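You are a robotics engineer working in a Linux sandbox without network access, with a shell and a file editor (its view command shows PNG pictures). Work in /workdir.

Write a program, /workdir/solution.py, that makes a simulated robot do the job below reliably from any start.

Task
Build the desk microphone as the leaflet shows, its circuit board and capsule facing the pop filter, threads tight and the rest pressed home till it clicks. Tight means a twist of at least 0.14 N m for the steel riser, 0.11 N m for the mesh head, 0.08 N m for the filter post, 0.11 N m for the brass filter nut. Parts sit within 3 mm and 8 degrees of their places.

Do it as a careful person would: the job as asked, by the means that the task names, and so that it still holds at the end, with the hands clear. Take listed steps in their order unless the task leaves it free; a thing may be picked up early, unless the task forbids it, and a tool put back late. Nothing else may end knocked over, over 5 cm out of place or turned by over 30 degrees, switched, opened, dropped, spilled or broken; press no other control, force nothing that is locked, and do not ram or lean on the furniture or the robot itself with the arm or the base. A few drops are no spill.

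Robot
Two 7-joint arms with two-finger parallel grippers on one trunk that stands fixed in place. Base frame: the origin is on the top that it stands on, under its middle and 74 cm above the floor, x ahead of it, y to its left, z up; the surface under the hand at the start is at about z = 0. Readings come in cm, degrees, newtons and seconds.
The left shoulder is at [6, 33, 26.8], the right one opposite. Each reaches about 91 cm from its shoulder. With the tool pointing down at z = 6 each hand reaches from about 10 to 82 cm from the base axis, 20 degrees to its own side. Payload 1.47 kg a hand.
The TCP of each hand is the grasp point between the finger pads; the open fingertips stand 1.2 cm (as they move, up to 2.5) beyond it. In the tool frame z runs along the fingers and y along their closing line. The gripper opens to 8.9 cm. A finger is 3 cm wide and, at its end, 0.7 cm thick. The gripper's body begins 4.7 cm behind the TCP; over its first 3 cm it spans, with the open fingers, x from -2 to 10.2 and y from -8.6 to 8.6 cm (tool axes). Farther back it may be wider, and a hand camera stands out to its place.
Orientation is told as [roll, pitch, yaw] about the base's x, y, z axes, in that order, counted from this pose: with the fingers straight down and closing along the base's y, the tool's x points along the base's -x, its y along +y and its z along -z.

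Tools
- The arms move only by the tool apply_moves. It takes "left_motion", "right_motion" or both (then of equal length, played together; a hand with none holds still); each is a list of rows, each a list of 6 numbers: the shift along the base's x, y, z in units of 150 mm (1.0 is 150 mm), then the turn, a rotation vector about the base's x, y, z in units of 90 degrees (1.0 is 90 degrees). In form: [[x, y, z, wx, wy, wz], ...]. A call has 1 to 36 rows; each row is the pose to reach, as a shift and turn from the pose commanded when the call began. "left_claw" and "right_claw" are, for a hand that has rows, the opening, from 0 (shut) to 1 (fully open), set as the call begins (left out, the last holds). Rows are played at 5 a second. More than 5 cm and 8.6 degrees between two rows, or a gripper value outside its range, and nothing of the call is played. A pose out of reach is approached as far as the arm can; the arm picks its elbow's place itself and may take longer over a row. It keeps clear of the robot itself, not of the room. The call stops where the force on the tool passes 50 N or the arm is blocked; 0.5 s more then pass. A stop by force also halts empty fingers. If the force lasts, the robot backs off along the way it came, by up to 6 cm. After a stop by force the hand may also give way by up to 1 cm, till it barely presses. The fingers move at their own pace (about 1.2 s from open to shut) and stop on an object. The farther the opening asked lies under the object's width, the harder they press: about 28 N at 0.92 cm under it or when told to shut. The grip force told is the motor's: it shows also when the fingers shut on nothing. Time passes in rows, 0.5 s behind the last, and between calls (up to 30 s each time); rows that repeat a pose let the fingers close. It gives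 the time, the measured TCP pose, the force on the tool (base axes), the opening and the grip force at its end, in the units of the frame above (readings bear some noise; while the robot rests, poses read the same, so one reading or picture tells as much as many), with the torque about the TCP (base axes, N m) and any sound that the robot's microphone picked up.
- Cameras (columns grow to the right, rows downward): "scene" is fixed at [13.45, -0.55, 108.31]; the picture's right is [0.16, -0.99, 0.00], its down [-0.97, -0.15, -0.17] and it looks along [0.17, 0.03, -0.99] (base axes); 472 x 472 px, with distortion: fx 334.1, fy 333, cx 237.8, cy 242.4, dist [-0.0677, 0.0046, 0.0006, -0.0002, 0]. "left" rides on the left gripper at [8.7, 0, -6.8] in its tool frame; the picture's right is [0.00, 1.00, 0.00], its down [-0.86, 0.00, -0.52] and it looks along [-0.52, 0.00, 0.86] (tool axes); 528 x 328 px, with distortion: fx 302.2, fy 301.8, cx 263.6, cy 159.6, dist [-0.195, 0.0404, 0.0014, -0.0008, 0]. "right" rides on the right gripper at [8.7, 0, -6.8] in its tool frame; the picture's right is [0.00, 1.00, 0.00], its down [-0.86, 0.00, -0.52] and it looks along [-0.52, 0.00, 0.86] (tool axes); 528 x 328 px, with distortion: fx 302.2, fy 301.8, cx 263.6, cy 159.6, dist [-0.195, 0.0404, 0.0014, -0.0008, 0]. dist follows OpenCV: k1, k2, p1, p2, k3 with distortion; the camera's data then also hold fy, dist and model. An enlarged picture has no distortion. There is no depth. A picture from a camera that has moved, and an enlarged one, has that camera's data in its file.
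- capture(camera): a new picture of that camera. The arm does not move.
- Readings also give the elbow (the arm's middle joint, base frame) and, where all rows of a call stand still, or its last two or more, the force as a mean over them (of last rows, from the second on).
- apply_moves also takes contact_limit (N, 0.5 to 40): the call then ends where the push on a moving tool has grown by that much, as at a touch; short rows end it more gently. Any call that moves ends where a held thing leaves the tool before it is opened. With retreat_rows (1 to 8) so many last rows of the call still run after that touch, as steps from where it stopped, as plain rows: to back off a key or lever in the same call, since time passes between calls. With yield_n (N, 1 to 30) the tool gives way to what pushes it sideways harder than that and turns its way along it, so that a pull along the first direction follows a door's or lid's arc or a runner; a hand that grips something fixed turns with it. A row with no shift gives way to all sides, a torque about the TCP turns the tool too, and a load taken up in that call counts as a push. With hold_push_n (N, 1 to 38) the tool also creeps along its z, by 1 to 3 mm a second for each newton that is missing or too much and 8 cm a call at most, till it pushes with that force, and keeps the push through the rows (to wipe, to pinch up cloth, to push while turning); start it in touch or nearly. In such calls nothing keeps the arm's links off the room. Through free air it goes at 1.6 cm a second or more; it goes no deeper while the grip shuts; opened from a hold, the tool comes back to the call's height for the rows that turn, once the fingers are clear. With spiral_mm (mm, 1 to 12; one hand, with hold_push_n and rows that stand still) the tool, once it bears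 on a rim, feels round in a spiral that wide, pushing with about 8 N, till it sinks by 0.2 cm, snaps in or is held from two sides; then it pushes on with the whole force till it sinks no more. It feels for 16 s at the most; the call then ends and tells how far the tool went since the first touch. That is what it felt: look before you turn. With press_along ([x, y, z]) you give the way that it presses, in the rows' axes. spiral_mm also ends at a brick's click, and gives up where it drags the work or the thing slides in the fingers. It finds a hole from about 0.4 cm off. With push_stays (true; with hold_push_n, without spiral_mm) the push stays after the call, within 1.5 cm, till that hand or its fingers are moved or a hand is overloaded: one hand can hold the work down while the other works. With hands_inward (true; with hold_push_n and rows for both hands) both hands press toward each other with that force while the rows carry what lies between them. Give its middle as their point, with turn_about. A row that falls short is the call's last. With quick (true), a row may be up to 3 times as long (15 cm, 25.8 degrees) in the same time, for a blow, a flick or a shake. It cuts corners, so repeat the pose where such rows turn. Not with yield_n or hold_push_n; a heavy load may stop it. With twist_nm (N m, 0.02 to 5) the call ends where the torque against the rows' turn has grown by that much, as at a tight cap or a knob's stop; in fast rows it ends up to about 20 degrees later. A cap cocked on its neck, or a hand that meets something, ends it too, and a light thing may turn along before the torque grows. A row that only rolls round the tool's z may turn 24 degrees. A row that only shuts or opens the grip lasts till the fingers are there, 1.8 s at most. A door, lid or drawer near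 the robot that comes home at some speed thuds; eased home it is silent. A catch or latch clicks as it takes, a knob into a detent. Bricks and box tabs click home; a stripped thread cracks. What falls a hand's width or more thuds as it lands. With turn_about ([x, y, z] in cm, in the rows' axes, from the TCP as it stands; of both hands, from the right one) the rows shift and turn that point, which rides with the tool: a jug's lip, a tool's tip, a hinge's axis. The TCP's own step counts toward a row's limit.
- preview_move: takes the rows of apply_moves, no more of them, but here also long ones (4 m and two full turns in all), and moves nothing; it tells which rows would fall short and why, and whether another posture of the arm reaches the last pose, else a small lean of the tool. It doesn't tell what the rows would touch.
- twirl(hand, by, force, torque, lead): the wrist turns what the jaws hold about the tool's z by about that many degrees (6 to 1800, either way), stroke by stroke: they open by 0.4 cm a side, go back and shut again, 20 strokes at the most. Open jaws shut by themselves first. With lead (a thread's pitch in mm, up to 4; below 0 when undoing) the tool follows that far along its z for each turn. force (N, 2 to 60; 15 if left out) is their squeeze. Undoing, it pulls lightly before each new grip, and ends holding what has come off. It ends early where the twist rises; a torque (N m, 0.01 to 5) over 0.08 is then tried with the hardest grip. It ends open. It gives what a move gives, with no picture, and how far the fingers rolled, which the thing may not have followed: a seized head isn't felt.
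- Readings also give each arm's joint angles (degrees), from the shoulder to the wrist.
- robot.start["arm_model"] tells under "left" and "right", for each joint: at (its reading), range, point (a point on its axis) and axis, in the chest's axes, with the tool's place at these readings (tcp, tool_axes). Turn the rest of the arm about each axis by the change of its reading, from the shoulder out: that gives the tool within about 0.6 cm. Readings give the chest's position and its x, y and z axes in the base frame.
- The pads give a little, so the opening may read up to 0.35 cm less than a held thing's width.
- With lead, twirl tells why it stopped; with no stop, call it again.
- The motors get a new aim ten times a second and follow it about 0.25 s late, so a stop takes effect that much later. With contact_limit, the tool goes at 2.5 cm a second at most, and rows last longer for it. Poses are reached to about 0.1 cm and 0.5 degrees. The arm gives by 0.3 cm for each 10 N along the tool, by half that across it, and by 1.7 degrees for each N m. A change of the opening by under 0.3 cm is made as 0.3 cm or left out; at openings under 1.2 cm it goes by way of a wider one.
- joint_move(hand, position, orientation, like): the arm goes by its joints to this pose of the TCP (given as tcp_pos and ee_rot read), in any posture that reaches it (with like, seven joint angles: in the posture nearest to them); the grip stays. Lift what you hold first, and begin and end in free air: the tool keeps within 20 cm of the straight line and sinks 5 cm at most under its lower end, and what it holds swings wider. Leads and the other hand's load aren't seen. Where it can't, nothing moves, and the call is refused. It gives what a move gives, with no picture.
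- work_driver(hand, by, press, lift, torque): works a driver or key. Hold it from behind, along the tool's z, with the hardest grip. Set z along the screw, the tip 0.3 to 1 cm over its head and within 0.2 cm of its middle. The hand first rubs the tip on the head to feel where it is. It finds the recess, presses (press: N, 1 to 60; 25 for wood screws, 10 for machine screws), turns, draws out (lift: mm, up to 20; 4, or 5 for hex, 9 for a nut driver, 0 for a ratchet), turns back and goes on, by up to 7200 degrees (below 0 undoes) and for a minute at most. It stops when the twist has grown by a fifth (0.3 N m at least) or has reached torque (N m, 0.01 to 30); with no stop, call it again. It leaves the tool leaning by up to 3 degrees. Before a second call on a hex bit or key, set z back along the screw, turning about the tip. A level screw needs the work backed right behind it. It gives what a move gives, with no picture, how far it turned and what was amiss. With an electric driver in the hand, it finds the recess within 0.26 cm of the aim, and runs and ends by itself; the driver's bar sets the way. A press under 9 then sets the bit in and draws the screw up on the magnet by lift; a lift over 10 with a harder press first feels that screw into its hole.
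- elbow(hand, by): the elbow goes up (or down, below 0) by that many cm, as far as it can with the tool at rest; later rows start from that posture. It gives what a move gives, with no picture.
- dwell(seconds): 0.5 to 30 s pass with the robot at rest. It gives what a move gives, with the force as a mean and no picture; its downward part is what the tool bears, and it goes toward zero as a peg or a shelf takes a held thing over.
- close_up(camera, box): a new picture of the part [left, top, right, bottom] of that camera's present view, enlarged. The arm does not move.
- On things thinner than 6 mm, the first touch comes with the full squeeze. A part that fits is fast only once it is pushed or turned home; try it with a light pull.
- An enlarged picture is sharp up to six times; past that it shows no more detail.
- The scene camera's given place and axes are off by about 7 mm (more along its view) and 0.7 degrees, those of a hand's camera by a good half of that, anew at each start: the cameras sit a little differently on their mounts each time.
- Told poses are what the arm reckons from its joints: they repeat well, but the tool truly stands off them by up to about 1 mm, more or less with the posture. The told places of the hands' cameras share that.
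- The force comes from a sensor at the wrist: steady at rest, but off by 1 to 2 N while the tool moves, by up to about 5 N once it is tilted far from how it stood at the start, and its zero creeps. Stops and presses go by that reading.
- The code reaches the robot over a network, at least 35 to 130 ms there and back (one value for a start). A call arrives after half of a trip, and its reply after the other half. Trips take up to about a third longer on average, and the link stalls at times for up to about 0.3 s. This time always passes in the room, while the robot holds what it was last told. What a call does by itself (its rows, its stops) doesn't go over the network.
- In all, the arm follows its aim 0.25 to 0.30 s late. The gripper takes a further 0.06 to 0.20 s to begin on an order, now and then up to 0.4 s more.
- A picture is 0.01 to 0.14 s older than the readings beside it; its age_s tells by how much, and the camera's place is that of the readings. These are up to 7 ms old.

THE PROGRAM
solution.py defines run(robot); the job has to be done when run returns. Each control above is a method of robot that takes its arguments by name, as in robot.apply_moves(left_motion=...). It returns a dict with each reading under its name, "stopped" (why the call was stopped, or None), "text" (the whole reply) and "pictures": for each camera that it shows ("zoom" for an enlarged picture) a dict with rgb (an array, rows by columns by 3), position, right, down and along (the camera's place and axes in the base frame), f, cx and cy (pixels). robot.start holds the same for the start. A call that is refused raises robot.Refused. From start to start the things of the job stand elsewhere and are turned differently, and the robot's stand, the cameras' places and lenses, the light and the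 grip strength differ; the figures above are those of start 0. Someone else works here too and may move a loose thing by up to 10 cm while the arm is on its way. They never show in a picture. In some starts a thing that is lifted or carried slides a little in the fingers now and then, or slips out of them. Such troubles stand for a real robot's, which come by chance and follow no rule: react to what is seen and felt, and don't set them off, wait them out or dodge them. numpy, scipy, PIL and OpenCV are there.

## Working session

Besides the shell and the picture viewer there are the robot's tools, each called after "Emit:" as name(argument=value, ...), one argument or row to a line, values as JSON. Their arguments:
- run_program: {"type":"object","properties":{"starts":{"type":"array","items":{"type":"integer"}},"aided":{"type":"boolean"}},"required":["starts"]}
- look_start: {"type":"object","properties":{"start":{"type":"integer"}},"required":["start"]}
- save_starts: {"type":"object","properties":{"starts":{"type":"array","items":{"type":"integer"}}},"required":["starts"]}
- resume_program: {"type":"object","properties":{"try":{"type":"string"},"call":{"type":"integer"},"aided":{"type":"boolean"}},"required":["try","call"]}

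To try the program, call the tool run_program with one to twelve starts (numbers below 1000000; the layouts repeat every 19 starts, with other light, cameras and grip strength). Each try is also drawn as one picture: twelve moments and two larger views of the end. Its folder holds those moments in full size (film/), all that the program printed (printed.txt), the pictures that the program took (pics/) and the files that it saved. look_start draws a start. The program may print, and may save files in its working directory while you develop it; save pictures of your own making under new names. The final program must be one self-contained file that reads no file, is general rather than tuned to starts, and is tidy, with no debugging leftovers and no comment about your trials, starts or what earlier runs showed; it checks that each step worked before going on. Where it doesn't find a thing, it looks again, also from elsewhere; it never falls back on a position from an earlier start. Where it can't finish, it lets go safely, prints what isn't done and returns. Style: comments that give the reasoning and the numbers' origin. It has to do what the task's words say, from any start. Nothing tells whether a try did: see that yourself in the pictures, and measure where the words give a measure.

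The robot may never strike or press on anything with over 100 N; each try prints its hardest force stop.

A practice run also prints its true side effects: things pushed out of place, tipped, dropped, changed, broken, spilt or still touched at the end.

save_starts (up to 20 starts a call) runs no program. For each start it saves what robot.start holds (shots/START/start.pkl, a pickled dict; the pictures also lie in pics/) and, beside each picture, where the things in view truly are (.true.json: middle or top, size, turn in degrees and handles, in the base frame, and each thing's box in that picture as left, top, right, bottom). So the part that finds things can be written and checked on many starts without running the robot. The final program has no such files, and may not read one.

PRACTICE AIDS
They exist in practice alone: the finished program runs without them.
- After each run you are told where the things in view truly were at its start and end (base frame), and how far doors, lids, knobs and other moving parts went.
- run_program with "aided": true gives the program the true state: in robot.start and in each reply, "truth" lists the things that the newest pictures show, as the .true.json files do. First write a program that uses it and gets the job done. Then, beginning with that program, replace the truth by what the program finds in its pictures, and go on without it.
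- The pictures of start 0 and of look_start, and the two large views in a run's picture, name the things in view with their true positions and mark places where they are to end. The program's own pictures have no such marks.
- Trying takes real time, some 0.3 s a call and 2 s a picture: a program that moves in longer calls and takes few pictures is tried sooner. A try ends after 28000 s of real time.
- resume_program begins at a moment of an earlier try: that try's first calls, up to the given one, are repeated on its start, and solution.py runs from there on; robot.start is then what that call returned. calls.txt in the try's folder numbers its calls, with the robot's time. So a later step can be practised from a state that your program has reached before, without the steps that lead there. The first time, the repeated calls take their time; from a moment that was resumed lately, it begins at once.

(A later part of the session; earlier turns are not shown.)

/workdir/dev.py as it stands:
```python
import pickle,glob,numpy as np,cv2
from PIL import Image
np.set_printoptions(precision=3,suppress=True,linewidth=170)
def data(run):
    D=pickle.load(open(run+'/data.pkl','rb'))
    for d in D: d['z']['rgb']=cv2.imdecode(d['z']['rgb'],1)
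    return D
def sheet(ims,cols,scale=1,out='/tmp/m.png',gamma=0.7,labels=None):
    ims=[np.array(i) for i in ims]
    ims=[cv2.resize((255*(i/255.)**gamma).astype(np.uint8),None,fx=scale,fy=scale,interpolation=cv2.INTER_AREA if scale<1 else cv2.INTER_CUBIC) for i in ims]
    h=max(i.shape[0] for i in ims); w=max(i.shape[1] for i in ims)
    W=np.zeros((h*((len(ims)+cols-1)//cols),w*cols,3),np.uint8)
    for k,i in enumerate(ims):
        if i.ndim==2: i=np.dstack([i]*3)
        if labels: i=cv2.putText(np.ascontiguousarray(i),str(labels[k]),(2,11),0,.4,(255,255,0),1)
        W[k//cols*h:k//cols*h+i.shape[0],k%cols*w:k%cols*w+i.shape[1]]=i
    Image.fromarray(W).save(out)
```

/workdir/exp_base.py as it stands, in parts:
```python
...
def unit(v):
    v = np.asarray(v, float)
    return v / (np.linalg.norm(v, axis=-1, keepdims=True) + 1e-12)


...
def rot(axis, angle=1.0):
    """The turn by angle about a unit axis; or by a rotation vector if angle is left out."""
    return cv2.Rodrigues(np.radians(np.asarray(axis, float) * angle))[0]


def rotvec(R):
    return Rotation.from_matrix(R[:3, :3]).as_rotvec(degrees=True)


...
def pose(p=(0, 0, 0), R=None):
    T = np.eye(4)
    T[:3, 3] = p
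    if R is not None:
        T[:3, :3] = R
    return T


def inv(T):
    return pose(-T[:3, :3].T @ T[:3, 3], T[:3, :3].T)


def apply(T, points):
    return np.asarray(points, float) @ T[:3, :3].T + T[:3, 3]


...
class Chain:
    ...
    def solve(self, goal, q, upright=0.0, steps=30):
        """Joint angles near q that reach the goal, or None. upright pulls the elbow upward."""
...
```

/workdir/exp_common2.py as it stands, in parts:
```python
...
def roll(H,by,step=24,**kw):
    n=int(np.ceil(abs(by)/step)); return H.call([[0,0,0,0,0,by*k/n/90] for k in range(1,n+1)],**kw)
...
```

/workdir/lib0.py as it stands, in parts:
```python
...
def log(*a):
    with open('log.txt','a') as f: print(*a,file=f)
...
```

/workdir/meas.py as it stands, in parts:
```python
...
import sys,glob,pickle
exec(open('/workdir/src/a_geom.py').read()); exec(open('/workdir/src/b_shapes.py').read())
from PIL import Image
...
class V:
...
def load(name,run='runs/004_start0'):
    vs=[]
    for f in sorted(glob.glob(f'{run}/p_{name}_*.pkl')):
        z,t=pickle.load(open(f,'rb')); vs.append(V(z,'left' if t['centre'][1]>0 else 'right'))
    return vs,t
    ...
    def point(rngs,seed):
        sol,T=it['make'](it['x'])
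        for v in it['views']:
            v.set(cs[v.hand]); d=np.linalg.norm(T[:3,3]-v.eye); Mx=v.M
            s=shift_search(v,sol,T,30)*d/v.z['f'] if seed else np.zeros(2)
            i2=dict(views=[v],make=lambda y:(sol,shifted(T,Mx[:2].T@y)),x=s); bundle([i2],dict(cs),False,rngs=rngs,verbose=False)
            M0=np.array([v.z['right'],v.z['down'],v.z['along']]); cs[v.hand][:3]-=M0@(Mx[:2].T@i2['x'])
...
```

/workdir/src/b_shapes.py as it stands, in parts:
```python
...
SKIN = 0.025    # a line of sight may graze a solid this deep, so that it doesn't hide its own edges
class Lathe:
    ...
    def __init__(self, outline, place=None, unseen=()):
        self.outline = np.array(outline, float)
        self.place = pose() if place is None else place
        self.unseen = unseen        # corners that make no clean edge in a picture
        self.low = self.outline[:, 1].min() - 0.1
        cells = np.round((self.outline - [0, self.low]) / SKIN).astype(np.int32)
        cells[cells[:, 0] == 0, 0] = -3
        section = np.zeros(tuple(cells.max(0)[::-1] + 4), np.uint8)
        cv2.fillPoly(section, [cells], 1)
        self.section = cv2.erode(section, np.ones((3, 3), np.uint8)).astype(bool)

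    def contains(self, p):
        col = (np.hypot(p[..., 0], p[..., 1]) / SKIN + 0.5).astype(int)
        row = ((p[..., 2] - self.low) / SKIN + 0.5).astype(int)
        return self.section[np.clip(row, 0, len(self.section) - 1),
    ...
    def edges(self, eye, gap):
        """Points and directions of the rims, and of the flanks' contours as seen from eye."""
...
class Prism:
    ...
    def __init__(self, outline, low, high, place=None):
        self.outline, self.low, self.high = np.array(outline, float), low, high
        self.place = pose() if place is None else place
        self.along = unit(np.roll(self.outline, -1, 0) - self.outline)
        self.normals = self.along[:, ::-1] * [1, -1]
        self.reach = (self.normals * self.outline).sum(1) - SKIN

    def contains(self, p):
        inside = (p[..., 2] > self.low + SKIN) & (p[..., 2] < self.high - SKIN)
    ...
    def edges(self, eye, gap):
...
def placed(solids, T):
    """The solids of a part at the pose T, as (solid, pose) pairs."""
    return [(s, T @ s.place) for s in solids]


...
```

View /tmp/m.png

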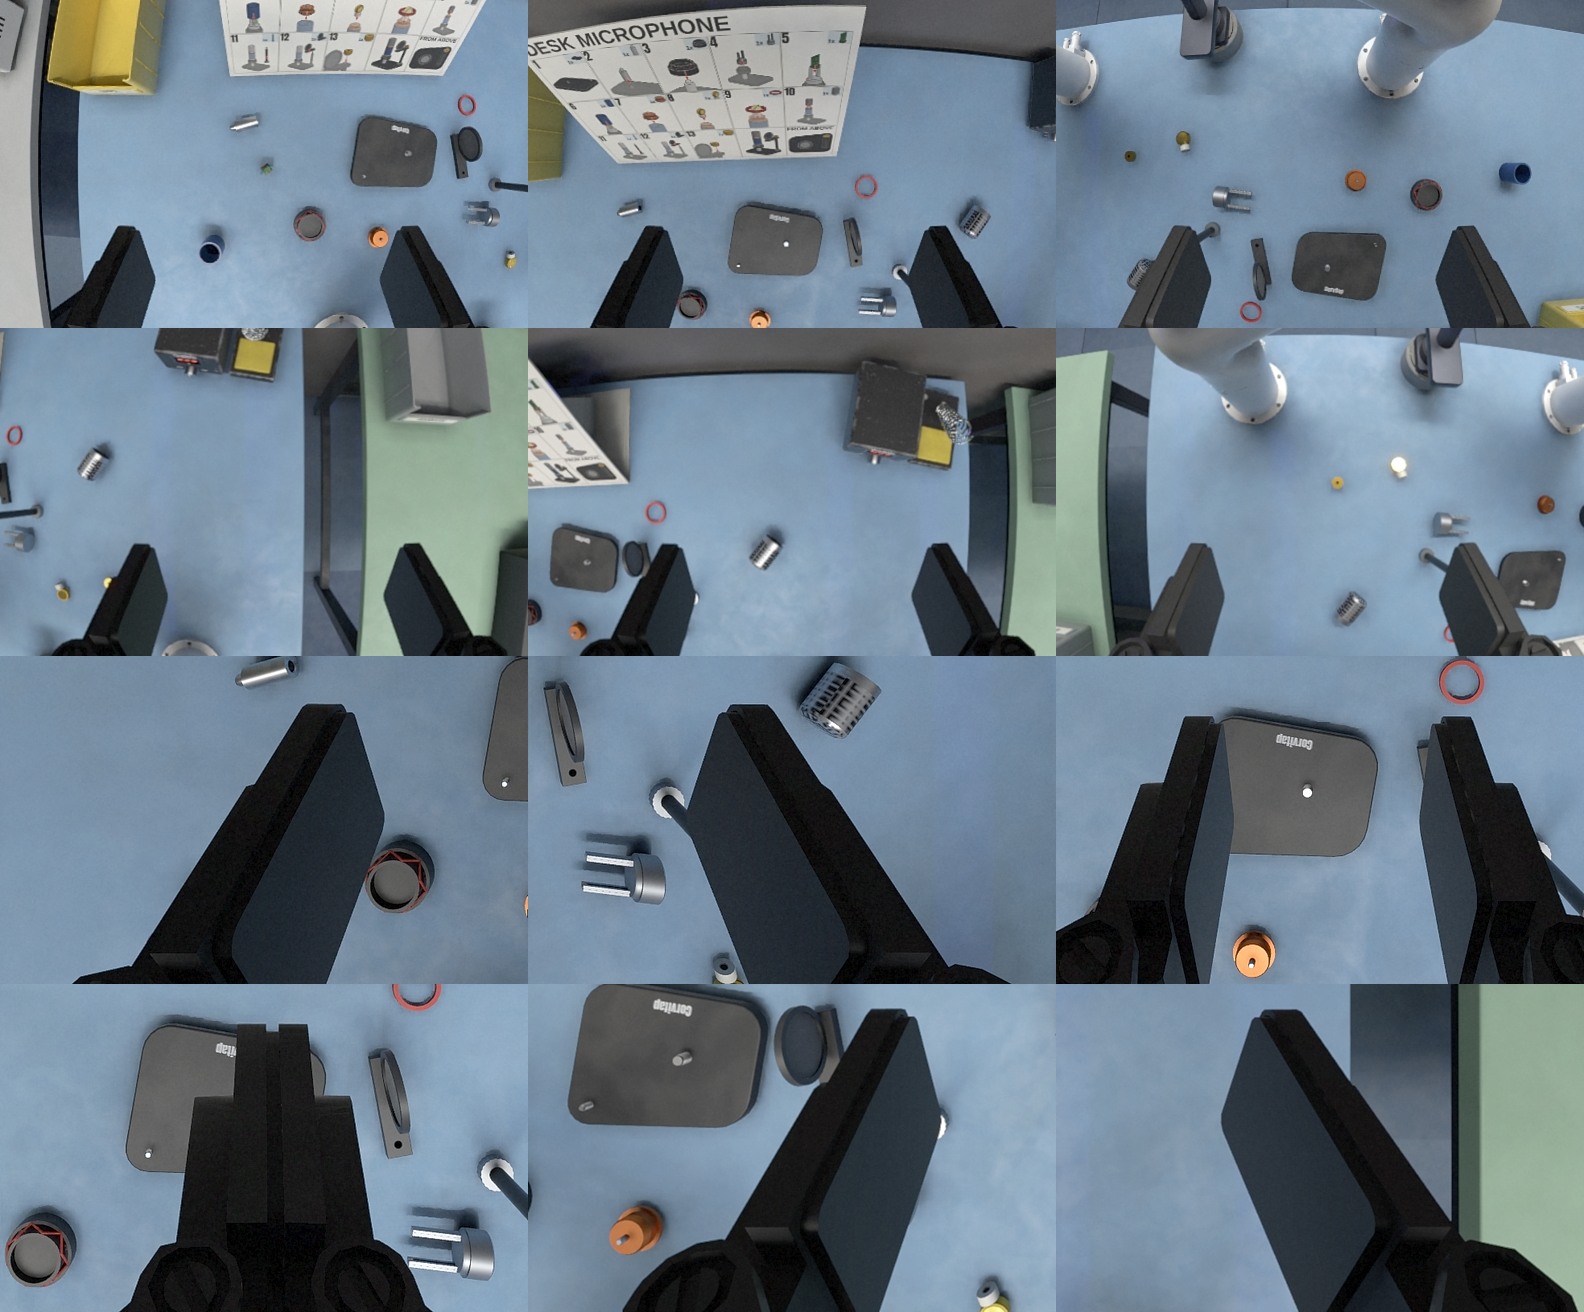

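```bash
cd /workdir && cat > src/d_view.py <<'EOF'
# ======================================================================================
# Pictures, and fitting a known shape to the edges in them.
# ======================================================================================
WIDTH, HEIGHT = 528, 328    # px, of every picture from a hand's camera


class View:
    """A picture with the pose of its camera (x to the right, y down, z along the view)."""

    def __init__(self, picture, camera):
        self.rgb = picture['rgb']
        self.camera, self.eye = camera, camera[:3, 3]
        self.focal = np.array([picture['f'], picture.get('fy', picture['f'])], float)
        self.centre = np.array([picture['cx'], picture['cy']], float)
        self.dist = np.array(picture.get('dist', np.zeros(5)), float)
        # The root evens out the grain, so that an edge counts alike in light and shade.
        self.tone = np.sqrt(cv2.GaussianBlur(self.rgb.astype(np.float32), (0, 0), 1.0) + 4)
        self.blocked = np.zeros((HEIGHT, WIDTH), bool)      # where the hand hides the room

    def project(self, points):
        q = (np.asarray(points, float) - self.eye) @ self.camera[:3, :3]
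        xy = q[..., :2] / np.maximum(q[..., 2:], 0.5)
        if self.dist.any():
            k1, k2, p1, p2, _ = self.dist
            x, y = xy[..., 0], xy[..., 1]
            r2 = np.minimum(x * x + y * y, 2.0)     # the lens model ends just outside the picture
            grow = 1 + k1 * r2 + k2 * r2 * r2 + 2 * p1 * y + 2 * p2 * x
            xy = np.stack([x * grow + p2 * r2, y * grow + p1 * r2], -1)
        return xy * self.focal + self.centre

    def at_height(self, pixel, z):
        """The point at height z that this pixel shows."""
        flat = ((np.asarray(pixel, float) - self.centre) / self.focal).reshape(1, 1, 2)
        ray = self.camera[:3, :3] @ [*cv2.undistortPoints(flat, np.eye(3), self.dist).ravel(), 1]
        return self.eye + ray * (z - self.eye[2]) / min(ray[2], -0.05)

    def scale(self, point):
        """Pixels per cm at that point."""
        return self.focal[0] / max((point - self.eye) @ self.camera[:3, 2], 1.0)

    def shows(self, pixels, margin=3):
        """Which pixels lie in the picture, and not behind the hand."""
        inside = ((pixels >= margin) & (pixels < [WIDTH - 1 - margin, HEIGHT - 1 - margin])).all(-1)
        at = np.clip(pixels + 0.5, 0, [WIDTH - 1, HEIGHT - 1]).astype(int)
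        return inside & ~self.blocked[at[..., 1], at[..., 0]]

    def outline(self, solids, T):
        """The convex patches that a shape at the pose T covers in the picture."""
        patches = []
        for solid, S in placed(solids, T):
            patches += list(self.project(apply(S, solid.pieces)))
        return patches

    def cover(self, solids, T, grow=0):
        mask = paint(self.outline(solids, T), (HEIGHT, WIDTH))
        return (cv2.dilate(mask, disc(grow)) if grow else mask) > 0

    def normals(self, points, ways):
        """The pixels of edge points, and the directions across their edges."""
        pixels = self.project(points)
        return pixels, unit(self.project(points + 0.01 * ways) - pixels)[:, ::-1] * [1, -1]

    def nearest_edges(self, pixels, across, reach):
        """For each point: how far across its edge the best edge of the picture lies, and how clear it is."""
        steps = np.arange(-reach - 1, reach + 1.01, 0.5)
        lines = pixels[:, None] + across[:, None] * steps[:, None]
        profile = 0
        for aside in (-2, 0, 2):    # the mean along the edge calms the grain
            at = (lines + aside * (across[:, ::-1] * [1, -1])[:, None]).astype(np.float32)
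            profile = profile + cv2.remap(self.tone, at, None, cv2.INTER_LINEAR, None, cv2.BORDER_REPLICATE) / 3
        slope = np.linalg.norm(profile[:, 2:] - profile[:, :-2], axis=2)
        before, here, after, steps = slope[:, :-2], slope[:, 1:-1], slope[:, 2:], steps[2:-2]
        merit = (here >= before) * (here >= after) * here / (here + FAINT) * np.exp(-(steps / reach) ** 2)
        best = np.arange(len(merit)), merit.argmax(1)
        a, b, c = before[best], here[best], after[best]
        offset = steps[best[1]] + 0.5 * np.clip(0.5 * (a - c) / (a - 2 * b + c - 1e-9), -1, 1)
        return offset, b * b / (b * b + FAINT ** 2) * (merit[best] > 0)

    def best_shift(self, pixels, across, reach):
        """The shift in the picture that lays these edge points best on edges of their direction."""
        soft = cv2.GaussianBlur(self.tone, (0, 0), 1.5)
        du, dv = cv2.Sobel(soft, -1, 1, 0) / 8, cv2.Sobel(soft, -1, 0, 1) / 8
        every = max(1, len(pixels) // 150)
        pixels, across = pixels[::every], across[::every].astype(np.float32)
        steps = np.arange(-int(reach), int(reach) + 1, 2)
        shifts = np.stack(np.meshgrid(steps, steps), -1).reshape(-1, 2)
        shifts = shifts[np.hypot(*shifts.T) <= reach + 1]
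        u, v = np.clip(pixels + shifts[:, None] + 0.5, 0, [WIDTH - 1, HEIGHT - 1]).astype(int).transpose(2, 0, 1)
        slope = np.linalg.norm(du[v, u] * across[:, :1] + dv[v, u] * across[:, 1:], axis=2)
        merit = (slope / (slope + FAINT)).mean(1) * (1 - 0.1 * (shifts ** 2).sum(1) / reach ** 2)
        return shifts[merit.argmax()]


FAINT = 0.25    # a slope of View.tone per pixel, some three times that of the grain


def disc(radius):
    return cv2.getStructuringElement(cv2.MORPH_ELLIPSE, (2 * int(radius) + 1,) * 2)


def paint(patches, shape):
    mask = np.zeros(shape, np.uint8)
    for patch in patches:
        corners = np.clip(patch * 8, -2e5, 2e5).astype(np.int32)
        cv2.fillConvexPoly(mask, cv2.convexHull(corners), 1, cv2.LINE_8, 3)
    return mask


def freedom(shifts=(), turns=(), shift=0.01, turn=0.1):
    """How unsure a pose is, as a covariance: by shift (cm) and turn (degrees) in all ways,
    and more along or about the given vectors, whose lengths tell by how much."""
    C = np.diag([shift ** 2] * 3 + [turn ** 2] * 3)
    for v in shifts:
        C[:3, :3] += np.outer(v, v)
    for v in turns:
        C[3:, 3:] += np.outer(v, v)
    return C


def fit_edges(sights, T, unsure, reach):
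    """Moves the pose T so that a shape's edges fall on those in the pictures.

    sights: (view, edges) pairs, where edges(T) gives the points and directions to be seen.
    reach: how far off (cm) the edges may be at first. Returns the pose and the share of
    the shape's edges that were then found in the pictures.
    """
    stiffness, moved, agreed = np.linalg.inv(unsure), np.zeros(6), 0.0
    reaches = [reach] * (reach > 0.2) + [min(reach, 0.2), 0.12, 0.08, 0.06, 0.04, 0.04]
    for k, reach in enumerate(reaches):
        if k % 3 == 0 or k == 1:
            drawn, drawn_at = [edges(T) for _, edges in sights], inv(T)
        rows, misses, weights, hits = [], [], [], []
        for (view, _), (points, ways) in zip(sights, drawn):
            points, ways = apply(T @ drawn_at, points), ways @ (T @ drawn_at)[:3, :3].T
            seen = view.shows(view.project(points))
            if seen.sum() < 8:
                continue
            points, (pixels, across) = points[seen], view.normals(points[seen], ways[seen])
            scale = view.scale(points.mean(0))
            if reach > 0.2:     # too far to tell one edge from the next: shift them all as one
                offset, clear = across @ view.best_shift(pixels, across, reach * scale), np.ones(len(points))
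            else:
                near = max(reach * scale, 2.0)
                offset, clear = view.nearest_edges(pixels, across, near)
                hits.append(clear * np.exp(-(offset / max(1.2, 0.03 * scale)) ** 2))
                clear = clear / (1 + (offset / (0.4 * near)) ** 2)
            pull = np.stack([((view.project(points + 0.01 * e) - pixels) * across).sum(1) for e in np.eye(3)], 1) * 100
            rows.append(np.c_[pull, np.radians(np.cross(points - T[:3, 3], pull))] / scale)
            misses.append(offset / scale)
            # The errors of a picture's points go together; they count as 20 readings of 0.02 cm each.
            weights.append(clear * 20 / len(points) / max(0.02, reach / 3) ** 2)
        if not rows:
            return T, 0.0
        J, miss, weight = np.vstack(rows), np.concatenate(misses), np.concatenate(weights)
        step = np.linalg.solve(J.T @ (J * weight[:, None]) + stiffness, J.T @ (weight * miss) - stiffness @ moved)
        moved += step
        T = pose(T[:3, 3] + step[:3], rot(step[3:]) @ T[:3, :3])
        agreed = np.concatenate(hits).mean() if hits else 0.0
    return T, float(agreed)


EOF
python3 - <<'EOF'
import re
p='/workdir/src/b_shapes.py'; s=open(p).read()
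s=s.replace("""        self.section = cv2.erode(section, np.ones((3, 3), np.uint8)).astype(bool)
""","""        self.section = cv2.erode(section, np.ones((3, 3), np.uint8)).astype(bool)
        rims = self.corners().reshape(len(self.outline), -1, 3)
        self.pieces = np.concatenate([rims, np.roll(rims, -1, 0)], 1)     # convex, and together the whole
        self.pieces = self.pieces[np.diff(self.outline[:, 1], append=self.outline[0, 1]) > 0]
""")
s=s.replace("""        self.reach = (self.normals * self.outline).sum(1) - SKIN
""","""        self.reach = (self.normals * self.outline).sum(1) - SKIN
        self.pieces = self.corners()[None]
""")
open(p,'w').write(s)
EOF
cat >> dev.py <<'EOF'
def src(*names):
    import glob
    return ''.join(open(f).read() for n in names for f in sorted(glob.glob(f'/workdir/src/{n}_*.py')))
EOF
cat > f1.py <<'EOF'
from dev import *
exec(src('a','b','c','d','e'))
from scipy.optimize import least_squares
def told(z): return pose(z['position'],np.array([z['right'],z['down'],z['along']]).T)
runs=sorted(glob.glob('runs/027_*'))
DD={r:data(r) for r in runs}
for r,D in DD.items():
  for h in ('left','right'):
    ds=[d for d in D if d['hand']==h and d['tag'].startswith('wide')]
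    for d in ds:
        M=inv(pose(d['p'],d['R']))@told(d['z'])
        print(r[-7:],h,M[:3,3],rotvec(M[:3,:3]@np.array([[0,-.855,-.518],[1,0,0],[0,-.518,.855]]).T),[ (x['w']) for x in D if x['hand']==h and x['tag'] in('fL','f4','f0')] if d is ds[0] else '')
EOF
python3 f1.py
```

```text
_start0 left [ 8.605 -0.022 -6.791] [ 0.054  0.15  -0.034] [8.88, 4.04, 0.0]
_start0 left [ 8.583 -0.011 -6.793] [ 0.013  0.075 -0.023] 
_start0 left [ 8.685  0.024 -6.735] [ 0.022 -0.002 -0.072] 
_start0 right [ 8.546 -0.028 -6.737] [ 0.021  0.072 -0.111] [8.88, 3.96, 0.0]
_start0 right [ 8.529 -0.033 -6.744] [ 0.034  0.138 -0.014] 
_start0 right [ 8.683  0.029 -6.709] [ 0.087  0.069 -0.045] 
_start1 left [ 8.658  0.075 -6.775] [-0.015  0.126  0.102] [8.88, 3.97, 0.0]
_start1 left [ 8.671  0.061 -6.732] [0.083 0.044 0.074] 
_start1 left [ 8.632 -0.053 -6.751] [-0.058  0.062 -0.026] 
_start1 right [ 8.692  0.11  -6.762] [0.079 0.081 0.09 ] [8.88, 4.0, 0.0]
_start1 right [ 8.654  0.053 -6.687] [0.038 0.076 0.081] 
_start1 right [ 8.569 -0.055 -6.79 ] [-0.099  0.029  0.02 ] 
_start2 left [ 8.69  -0.011 -6.744] [-0.02  -0.008 -0.023] [8.88, 3.96, 0.0]
_start2 left [ 8.683 -0.01  -6.713] [-0.116  0.004  0.037] 
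_start2 left [ 8.63  -0.015 -6.78 ] [-0.012  0.17   0.03 ] 
_start2 right [ 8.675  0.02  -6.656] [-0.024 -0.022 -0.004] [8.88, 3.96, 0.0]
_start2 right [ 8.716 -0.02  -6.728] [-0.058  0.078 -0.006] 
_start2 right [ 8.562 -0.015 -6.759] [0.034 0.121 0.098] 
_start4 left [ 8.673 -0.031 -6.75 ] [0.014 0.001 0.098] [8.88, 4.0, 0.0]
_start4 left [ 8.731 -0.034 -6.754] [-0.077  0.067  0.128] 
_start4 left [ 8.622 -0.012 -6.785] [-0.009  0.084  0.021] 
_start4 right [ 8.702  0.022 -6.663] [0.042 0.052 0.052] [8.88, 3.96, 0.0]
_start4 right [ 8.685 -0.042 -6.68 ] [0.008 0.018 0.059] 
_start4 right [ 8.56   0.072 -6.745] [-0.071  0.11   0.093] 
```

```bash
cd /workdir && cat > f2.py <<'EOF'
from dev import *
exec(src('a','b','c','d','e'))
from scipy.optimize import least_squares
MOUNT=pose([8.645,0,-6.74],rot(Y,-31.27)@rot(Z,90))
runs=sorted(glob.glob('runs/027_*')); items=[]
for r in runs:
  D=data(r)
  for h in ('left','right'):
    items.append(dict(name=r[-7:]+h,z={d['tag']:d['z'] for d in D if d['hand']==h and d['tag'] in('fL','fR','f0')},c=np.zeros(6)))
names='ty ky kx kz px pz tipo tips tz h'.split(); P=np.array([.7,1.4,1.3,1.2,1.4,.1,1.17,2.42,.06,4.44])
def lines(P,tag):
    ty,ky,kx,kz,px,pz,tipo,tips,tz,h=P; out=[]
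    tip=tips if tag=='f0' else tipo
    if tag=='f0': h=0
    for s in {'fL':(-1,),'fR':(1,),'f0':(-1,1)}[tag]:
        L=[((1.5,h+ty,tip-1.0),(1.5,h+ty,tip-.3)),((kx,h+ky,tip-3.3),(kx,h+ky,tip-kz-.4)),((1.5-tz,h+.2,tip-tz),(1.5-tz,h+.6,tip-tz))]
        if tag=='f0': L+=[((kx,.9,tip-kz),(kx,1.25,tip-kz))]
        else: L+=[((-1.0,h,tip-pz),(1.0,h,tip-pz)),((-px,h,tip-2.4),(-px,h,tip-.5))]
        for a,b in L:
            a,b=np.array(a)*[1,s,1],np.array(b)*[1,s,1]; t=np.linspace(0,1,14)[:,None]; out.append((a+t*(b-a),np.tile(unit(b-a),(14,1))))
    return np.vstack([o[0] for o in out]),np.vstack([o[1] for o in out])
def cam(c): return pose(MOUNT[:3,3]+c[:3],rot(c[3:])@MOUNT[:3,:3])
def over(v,pts):
    im=(255*(v.rgb/255.)**0.5).astype(np.uint8)
    for u in v.project(pts): cv2.circle(im,(int(round(u[0]*8)),int(round(u[1]*8))),8,(255,255,0),-1,cv2.LINE_AA,3)
    return im
for it in items:
    vs={t:View(z,MOUNT) for t,z in it['z'].items()}
    T,a=fit_edges([(v,(lambda T,t=t:(apply(T,lines(P,t)[0]),lines(P,t)[1]@T[:3,:3].T))) for t,v in vs.items()],pose(),freedom(shift=.5,turn=.6),.7)
    M=inv(T)@MOUNT; it['c']=np.r_[M[:3,3]-MOUNT[:3,3],rotvec(M[:3,:3]@MOUNT[:3,:3].T)]; it['vs']=vs; print(it['name'],it['c'],a)
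for rng in (12,8,5,3,2,2):
    obs=[]
    for k,it in enumerate(items):
        for t,v in it['vs'].items():
            v.camera=cam(it['c']); v.eye=v.camera[:3,3]; px,n=v.normals(*lines(P,t)); off,w=v.nearest_edges(px,n,rng); w=w*v.shows(px)
            obs.append((k,t,v,px+n*off[:,None],n,np.sqrt(w)))
    def res(x):
        Q=np.r_[x[:7],2.42,x[8],4.44]; r=[]
        for k,t,v,px,n,w in obs:
            v.camera=cam(x[10+6*k:16+6*k]); v.eye=v.camera[:3,3]
            r.append(((v.project(lines(Q,t)[0])-px)*n).sum(1)*w)
        return np.r_[np.concatenate(r),(x[:10]-P0)/.15,x[10:]/.5]
    if rng==12: P0=P.copy()
    s=least_squares(res,np.r_[P,np.concatenate([it['c'] for it in items])],loss='soft_l1',f_scale=rng/4,max_nfev=8)
    P=s.x[:10]
    for k,it in enumerate(items): it['c']=s.x[10+6*k:16+6*k]
    print(rng,dict(zip(names,P.round(3).tolist())),np.median(np.abs(s.fun)))
res(s.x)
for it in items: print(it['name'],it['c'])
print(np.mean([it['c'] for it in items],0))
c0=pickle.load(open('cams0.pkl','rb'))
for h in c0:
    c=c0[h]; Mx=MOUNT[:3,:3]; print('motion',h,Mx@c[:3],rotvec(Mx@rot(c[3:]).T@Mx.T))
sheet([over(v,lines(P,t)[0]) for it in (items[0],items[3],items[5]) for t,v in it['vs'].items()],3,gamma=1)
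EOF
python3 f2.py
```

```text
_start0left [ 0.436  0.055 -0.371 -0.243  0.015  0.144] 0.4562804495522739
_start0right [-0.184 -0.267  0.567  1.296 -0.327 -0.572] 0.3229595375178847
_start1left [-0.13  -0.132  0.539  0.173  0.26   0.014] 0.4564853535635288
_start1right [-0.092 -0.363 -0.077  0.575  0.314  0.328] 0.44294605561784844
_start2left [ 0.157 -0.109  0.169  0.302  0.288 -0.022] 0.402839877782548
_start2right [ 0.268  0.011  0.175  0.381 -0.415  0.734] 0.37235422328549966
_start4left [-0.364  0.397 -0.089 -0.524  0.046 -0.296] 0.29370568711869616
_start4right [-0.14   0.04  -0.296  0.209 -0.387 -0.905] 0.3296078417809192
12 {'ty': 0.582, 'ky': 1.236, 'kx': 1.244, 'kz': 1.617, 'px': 1.678, 'pz': 0.294, 'tipo': 1.207, 'tips': 2.42, 'tz': 0.28, 'h': 4.44} 0.6259642166346424
8 {'ty': 0.584, 'ky': 1.176, 'kx': 1.324, 'kz': 1.09, 'px': 1.663, 'pz': -0.272, 'tipo': 1.247, 'tips': 2.42, 'tz': -0.007, 'h': 4.44} 0.2922618296409901
5 {'ty': 0.583, 'ky': 1.168, 'kx': 1.317, 'kz': 1.511, 'px': 1.678, 'pz': 0.107, 'tipo': 1.216, 'tips': 2.42, 'tz': 0.185, 'h': 4.44} 0.23593701209448564
3 {'ty': 0.584, 'ky': 1.169, 'kx': 1.31, 'kz': 1.421, 'px': 1.67, 'pz': 0.047, 'tipo': 1.223, 'tips': 2.42, 'tz': 0.149, 'h': 4.44} 0.17056423371985888
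2 {'ty': 0.584, 'ky': 1.172, 'kx': 1.293, 'kz': 1.412, 'px': 1.672, 'pz': 0.059, 'tipo': 1.222, 'tips': 2.42, 'tz': 0.155, 'h': 4.44} 0.13395632770291038
2 {'ty': 0.584, 'ky': 1.173, 'kx': 1.287, 'kz': 1.363, 'px': 1.672, 'pz': 0.02, 'tipo': 1.224, 'tips': 2.42, 'tz': 0.135, 'h': 4.44} 0.1289307906686224
_start0left [ 0.236  0.033 -0.219 -0.304 -0.144  0.09 ]
_start0right [-0.538 -0.151  0.74   0.499  0.722  0.336]
_start1left [-0.357 -0.107  0.69   0.247  0.165  0.145]
_start1right [-0.276 -0.344  0.086  0.654  0.072  0.453]
_start2left [-0.07  -0.121  0.317  0.261  0.224  0.004]
_start2right [-0.012 -0.122  0.133  0.471  0.221  0.119]
_start4left [-0.718  0.407  0.052 -0.393 -0.059 -0.484]
_start4right [-0.432  0.129 -0.378 -0.221  0.258 -0.303]
[-0.271 -0.034  0.178  0.152  0.182  0.045]
motion right [-0.263 -0.252  0.758] [0.022 0.022 0.141]
motion left [ 0.497 -0.017 -0.315] [-0.384 -0.522  0.019]
```

View /tmp/m.png

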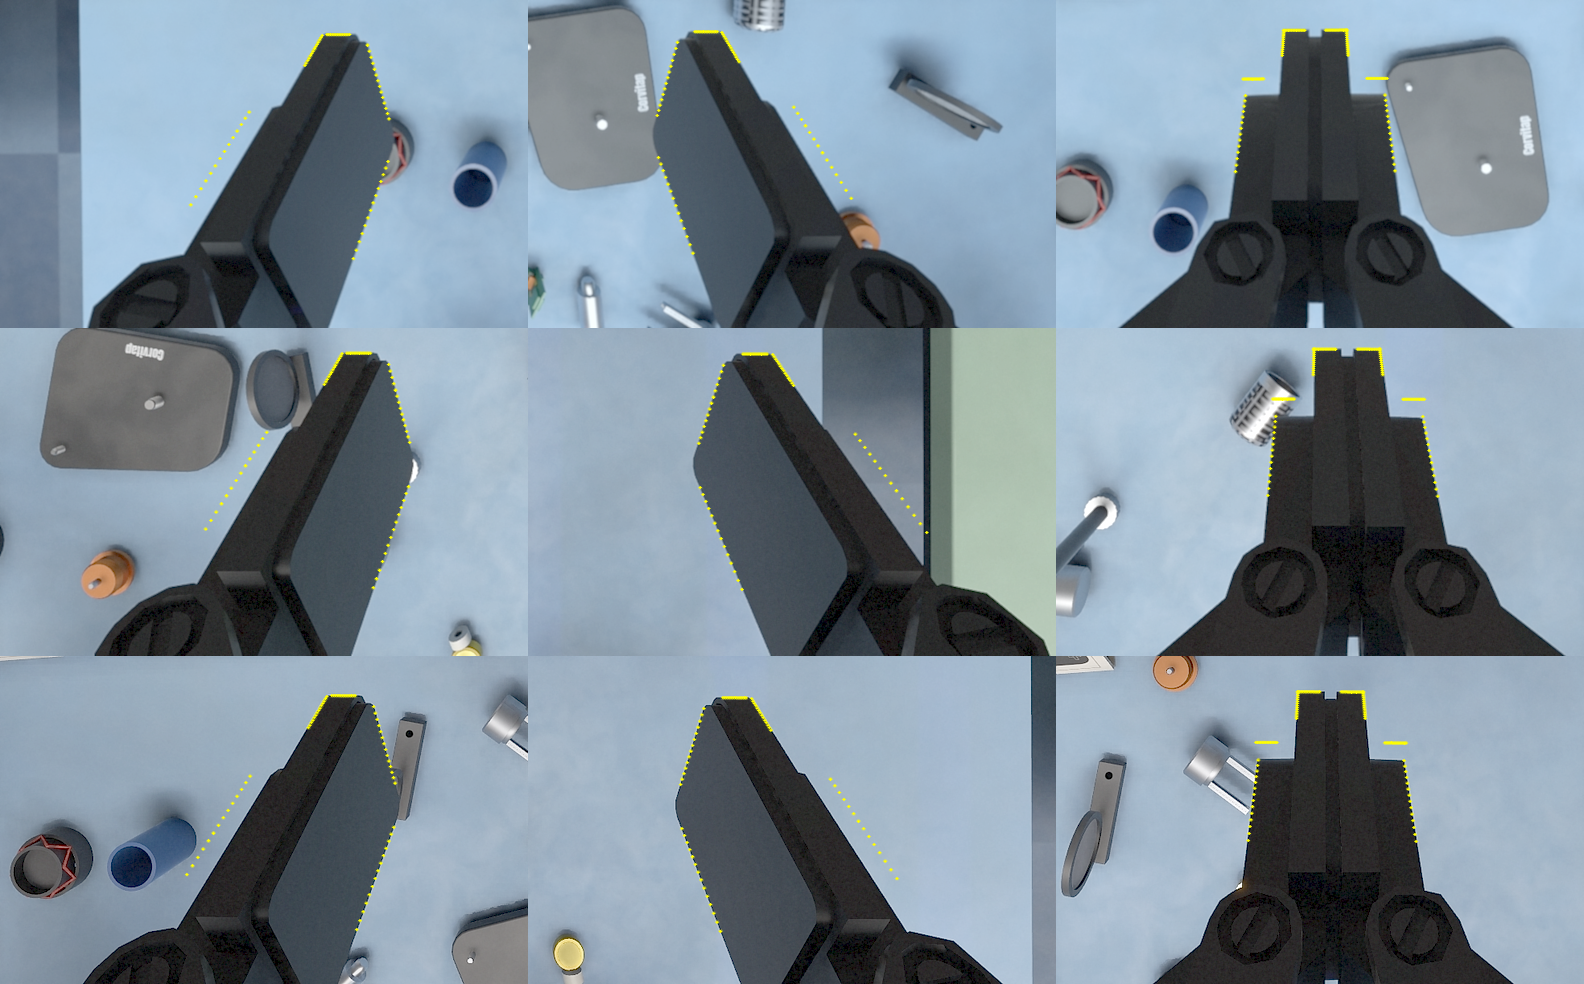

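```bash
cd /workdir && sed -i 's/P=np.array(\[.7,1.4,1.3,1.2,1.4,.1,1.17,2.42,.06,4.44\])/P=np.array([.6,1.25,.6,1.0,1.6,.05,1.2,2.42,.1,4.44])/; s/((kx,h+ky,tip-3.3),(kx,h+ky,tip-kz-.4))/((kx,h+ky,tip-3.1),(kx,h+ky,tip-kz-.4))/; s/(kx,.9,tip-kz),(kx,1.25,tip-kz)/(kx,.8,tip-kz),(kx,1.15,tip-kz)/; s/(1.5-tz,h+.6,tip-tz)/(1.5-tz,h+.5,tip-tz)/; s/for rng in (12,8,5,3,2,2)/for rng in (12,10,8,5,3,2,2,2)/' f2.py && python3 f2.py
```

```text
_start0left [ 0.262  0.033 -0.251 -0.305  0.054  0.086] 0.6530369093205711
_start0right [-0.383 -0.276  0.71   0.906 -0.196 -0.502] 0.33089985640987063
_start1left [-0.309 -0.156  0.633  0.072  0.39  -0.016] 0.6480581120809321
_start1right [-0.252 -0.445  0.04   0.305  0.328  0.165] 0.6442821090516658
_start2left [-0.029 -0.136  0.285  0.223  0.371 -0.047] 0.6252930600612608
_start2right [ 0.028 -0.196  0.09   0.206  0.418 -0.097] 0.629630488329802
_start4left [-0.232  0.606 -0.195 -0.207  0.06   1.257] 0.29908338753848823
_start4right [-0.359  0.156 -0.371 -0.107  0.099 -0.232] 0.5393239231614213
12 {'ty': 0.586, 'ky': 1.269, 'kx': 0.703, 'kz': 1.151, 'px': 1.677, 'pz': 0.004, 'tipo': 1.22, 'tips': 2.42, 'tz': 0.122, 'h': 4.44} 0.29152960485927737
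10 {'ty': 0.587, 'ky': 1.269, 'kx': 0.711, 'kz': 0.478, 'px': 1.678, 'pz': -0.617, 'tipo': 1.265, 'tips': 2.42, 'tz': -0.176, 'h': 4.44} 0.18749770880528244
8 {'ty': 0.586, 'ky': 1.27, 'kx': 0.705, 'kz': 0.843, 'px': 1.684, 'pz': -0.288, 'tipo': 1.229, 'tips': 2.42, 'tz': -0.01, 'h': 4.44} 0.1922496773280295
5 {'ty': 0.585, 'ky': 1.268, 'kx': 0.709, 'kz': 1.094, 'px': 1.677, 'pz': -0.053, 'tipo': 1.222, 'tips': 2.42, 'tz': 0.1, 'h': 4.44} 0.17120062406760042
3 {'ty': 0.585, 'ky': 1.268, 'kx': 0.708, 'kz': 1.006, 'px': 1.676, 'pz': -0.135, 'tipo': 1.23, 'tips': 2.42, 'tz': 0.061, 'h': 4.44} 0.16357657705145756
2 {'ty': 0.584, 'ky': 1.268, 'kx': 0.708, 'kz': 1.035, 'px': 1.677, 'pz': -0.111, 'tipo': 1.227, 'tips': 2.42, 'tz': 0.074, 'h': 4.44} 0.1500909740037621
2 {'ty': 0.585, 'ky': 1.268, 'kx': 0.708, 'kz': 1.041, 'px': 1.677, 'pz': -0.105, 'tipo': 1.227, 'tips': 2.42, 'tz': 0.077, 'h': 4.44} 0.14671725880915248
2 {'ty': 0.585, 'ky': 1.268, 'kx': 0.707, 'kz': 1.036, 'px': 1.677, 'pz': -0.11, 'tipo': 1.227, 'tips': 2.42, 'tz': 0.075, 'h': 4.44} 0.14713478494690846
_start0left [ 0.225  0.048 -0.105 -0.266 -0.048  0.148]
_start0right [-0.492 -0.22   0.951  0.155  0.259  0.175]
_start1left [-0.383 -0.142  0.792  0.123  0.373  0.038]
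_start1right [-0.329 -0.466  0.172  0.251  0.458  0.076]
_start2left [-0.085 -0.156  0.43   0.141  0.341 -0.098]
_start2right [-0.063 -0.164  0.214  0.336  0.597 -0.017]
_start4left [-0.164  0.896  0.55  -0.042 -3.364  2.845]
_start4right [-0.504  0.176 -0.311 -0.054  0.818 -0.175]
[-0.224 -0.004  0.337  0.08  -0.071  0.374]
motion right [-0.263 -0.252  0.758] [0.022 0.022 0.141]
motion left [ 0.497 -0.017 -0.315] [-0.384 -0.522  0.019]
```

View /tmp/m.png

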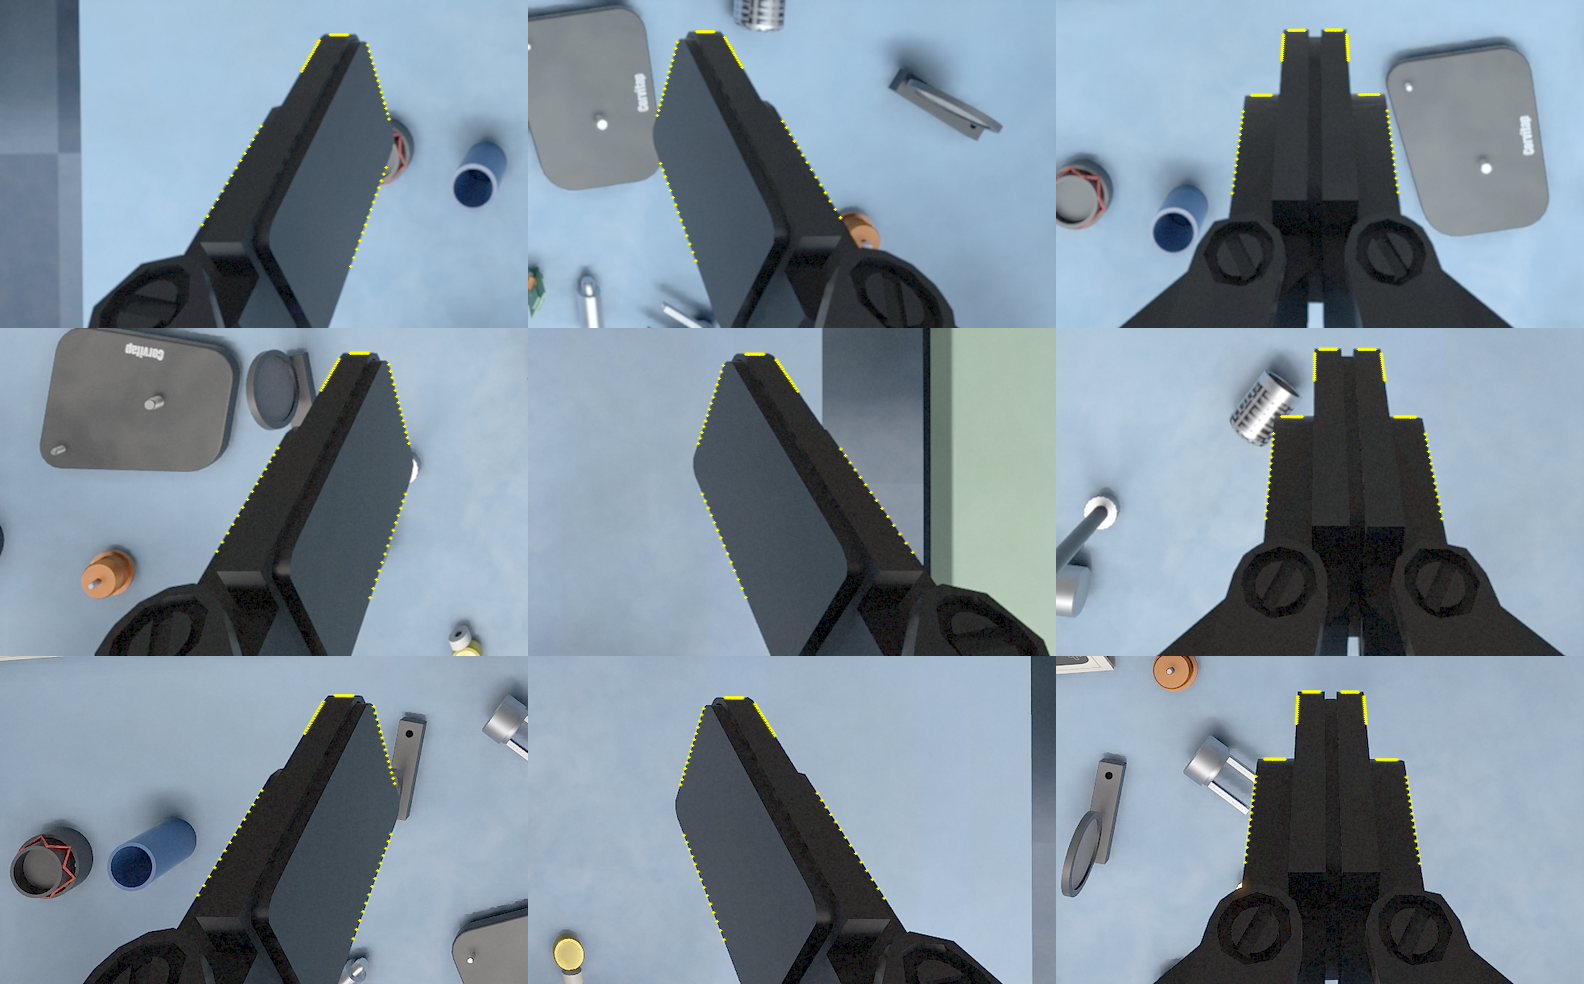

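```bash
cd /workdir && cat > s1.py <<'EOF'
from dev import *
import sys
exec(src('a','b','c','d','e'))
def chroma(rgb,blur=1.2):
    c=np.log(cv2.GaussianBlur(rgb.astype(np.float32),(0,0),blur)+6)
    return c[...,:2]-c[...,2:]
def bench_colour(rgb):
    c=chroma(rgb,3).reshape(-1,2); c=c[(c[:,0]<-.2)&(rgb[...,2].ravel()>60)]
    return np.median(c,0)
def seg(v,bc):
    c=chroma(v.rgb,1.0)
    along=(c@bc)/(bc@bc); aside=np.abs(c@(bc[::-1]*[1,-1]))/(bc@bc)
    blue=(along>.55)&(along<1.55)&(aside<.3)
    g=np.log(cv2.GaussianBlur(v.rgb.astype(np.float32).mean(2),(0,0),1.2)+10)
    sl=np.hypot(cv2.Sobel(g,-1,1,0),cv2.Sobel(g,-1,0,1))/8
    smooth=sl<.035
    n,lab,st,_=cv2.connectedComponentsWithStats((blue&smooth).astype(np.uint8),connectivity=4)
    big=st[:,4]>3000; big[0]=False
    bench=big[lab]
    bench=cv2.dilate(bench.astype(np.uint8),disc(1))>0
    return bench&blue|big[lab],blue,smooth
ims=[];zs=[]
for r in sorted(glob.glob('runs/027_*')):
    D=data(r)
    for d in D:
        if d['tag'].startswith('wide'): bc=bench_colour(d['z']['rgb']); print(r[-2:],d['hand'],bc.round(2),end=' ')
        if d['tag'][0]=='f': continue
        v=View(d['z'],pose()); b,bl,sm=seg(v,bc)
        im=v.rgb.copy(); cs,_=cv2.findContours(b.astype(np.uint8),cv2.RETR_LIST,cv2.CHAIN_APPROX_NONE); cv2.drawContours(im,cs,-1,(255,255,0),1 if d['tag'][0]=='w' else 2)
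        (ims if d['tag'][0]=='w' else zs).append(im if d['tag'][0]=='w' else im[:,100:428])
sheet(ims[6:24:2],3,out='/tmp/m.png'); sheet(zs,10,.5,out='/tmp/m2.png')
EOF
python3 s1.py
```

```text
t0 left [-0.56 -0.23] t0 left [-0.56 -0.24] t0 left [-0.57 -0.24] t0 right [-0.45 -0.19] t0 right [-0.44 -0.19] t0 right [-0.44 -0.19] t1 left [-0.42 -0.19] t1 left [-0.44 -0.2 ] t1 left [-0.44 -0.2 ] t1 right [-0.42 -0.19] t1 right [-0.42 -0.18] t1 right [-0.41 -0.18] t2 left [-0.26 -0.13] t2 left [-0.26 -0.13] t2 left [-0.27 -0.13] t2 right [-0.41 -0.19] t2 right [-0.4  -0.19] t2 right [-0.39 -0.18] t4 left [-0.3  -0.14] t4 left [-0.29 -0.14] t4 left [-0.3  -0.14] t4 right [-0.3  -0.14] t4 right [-0.3  -0.13] t4 right [-0.3  -0.13] 
```

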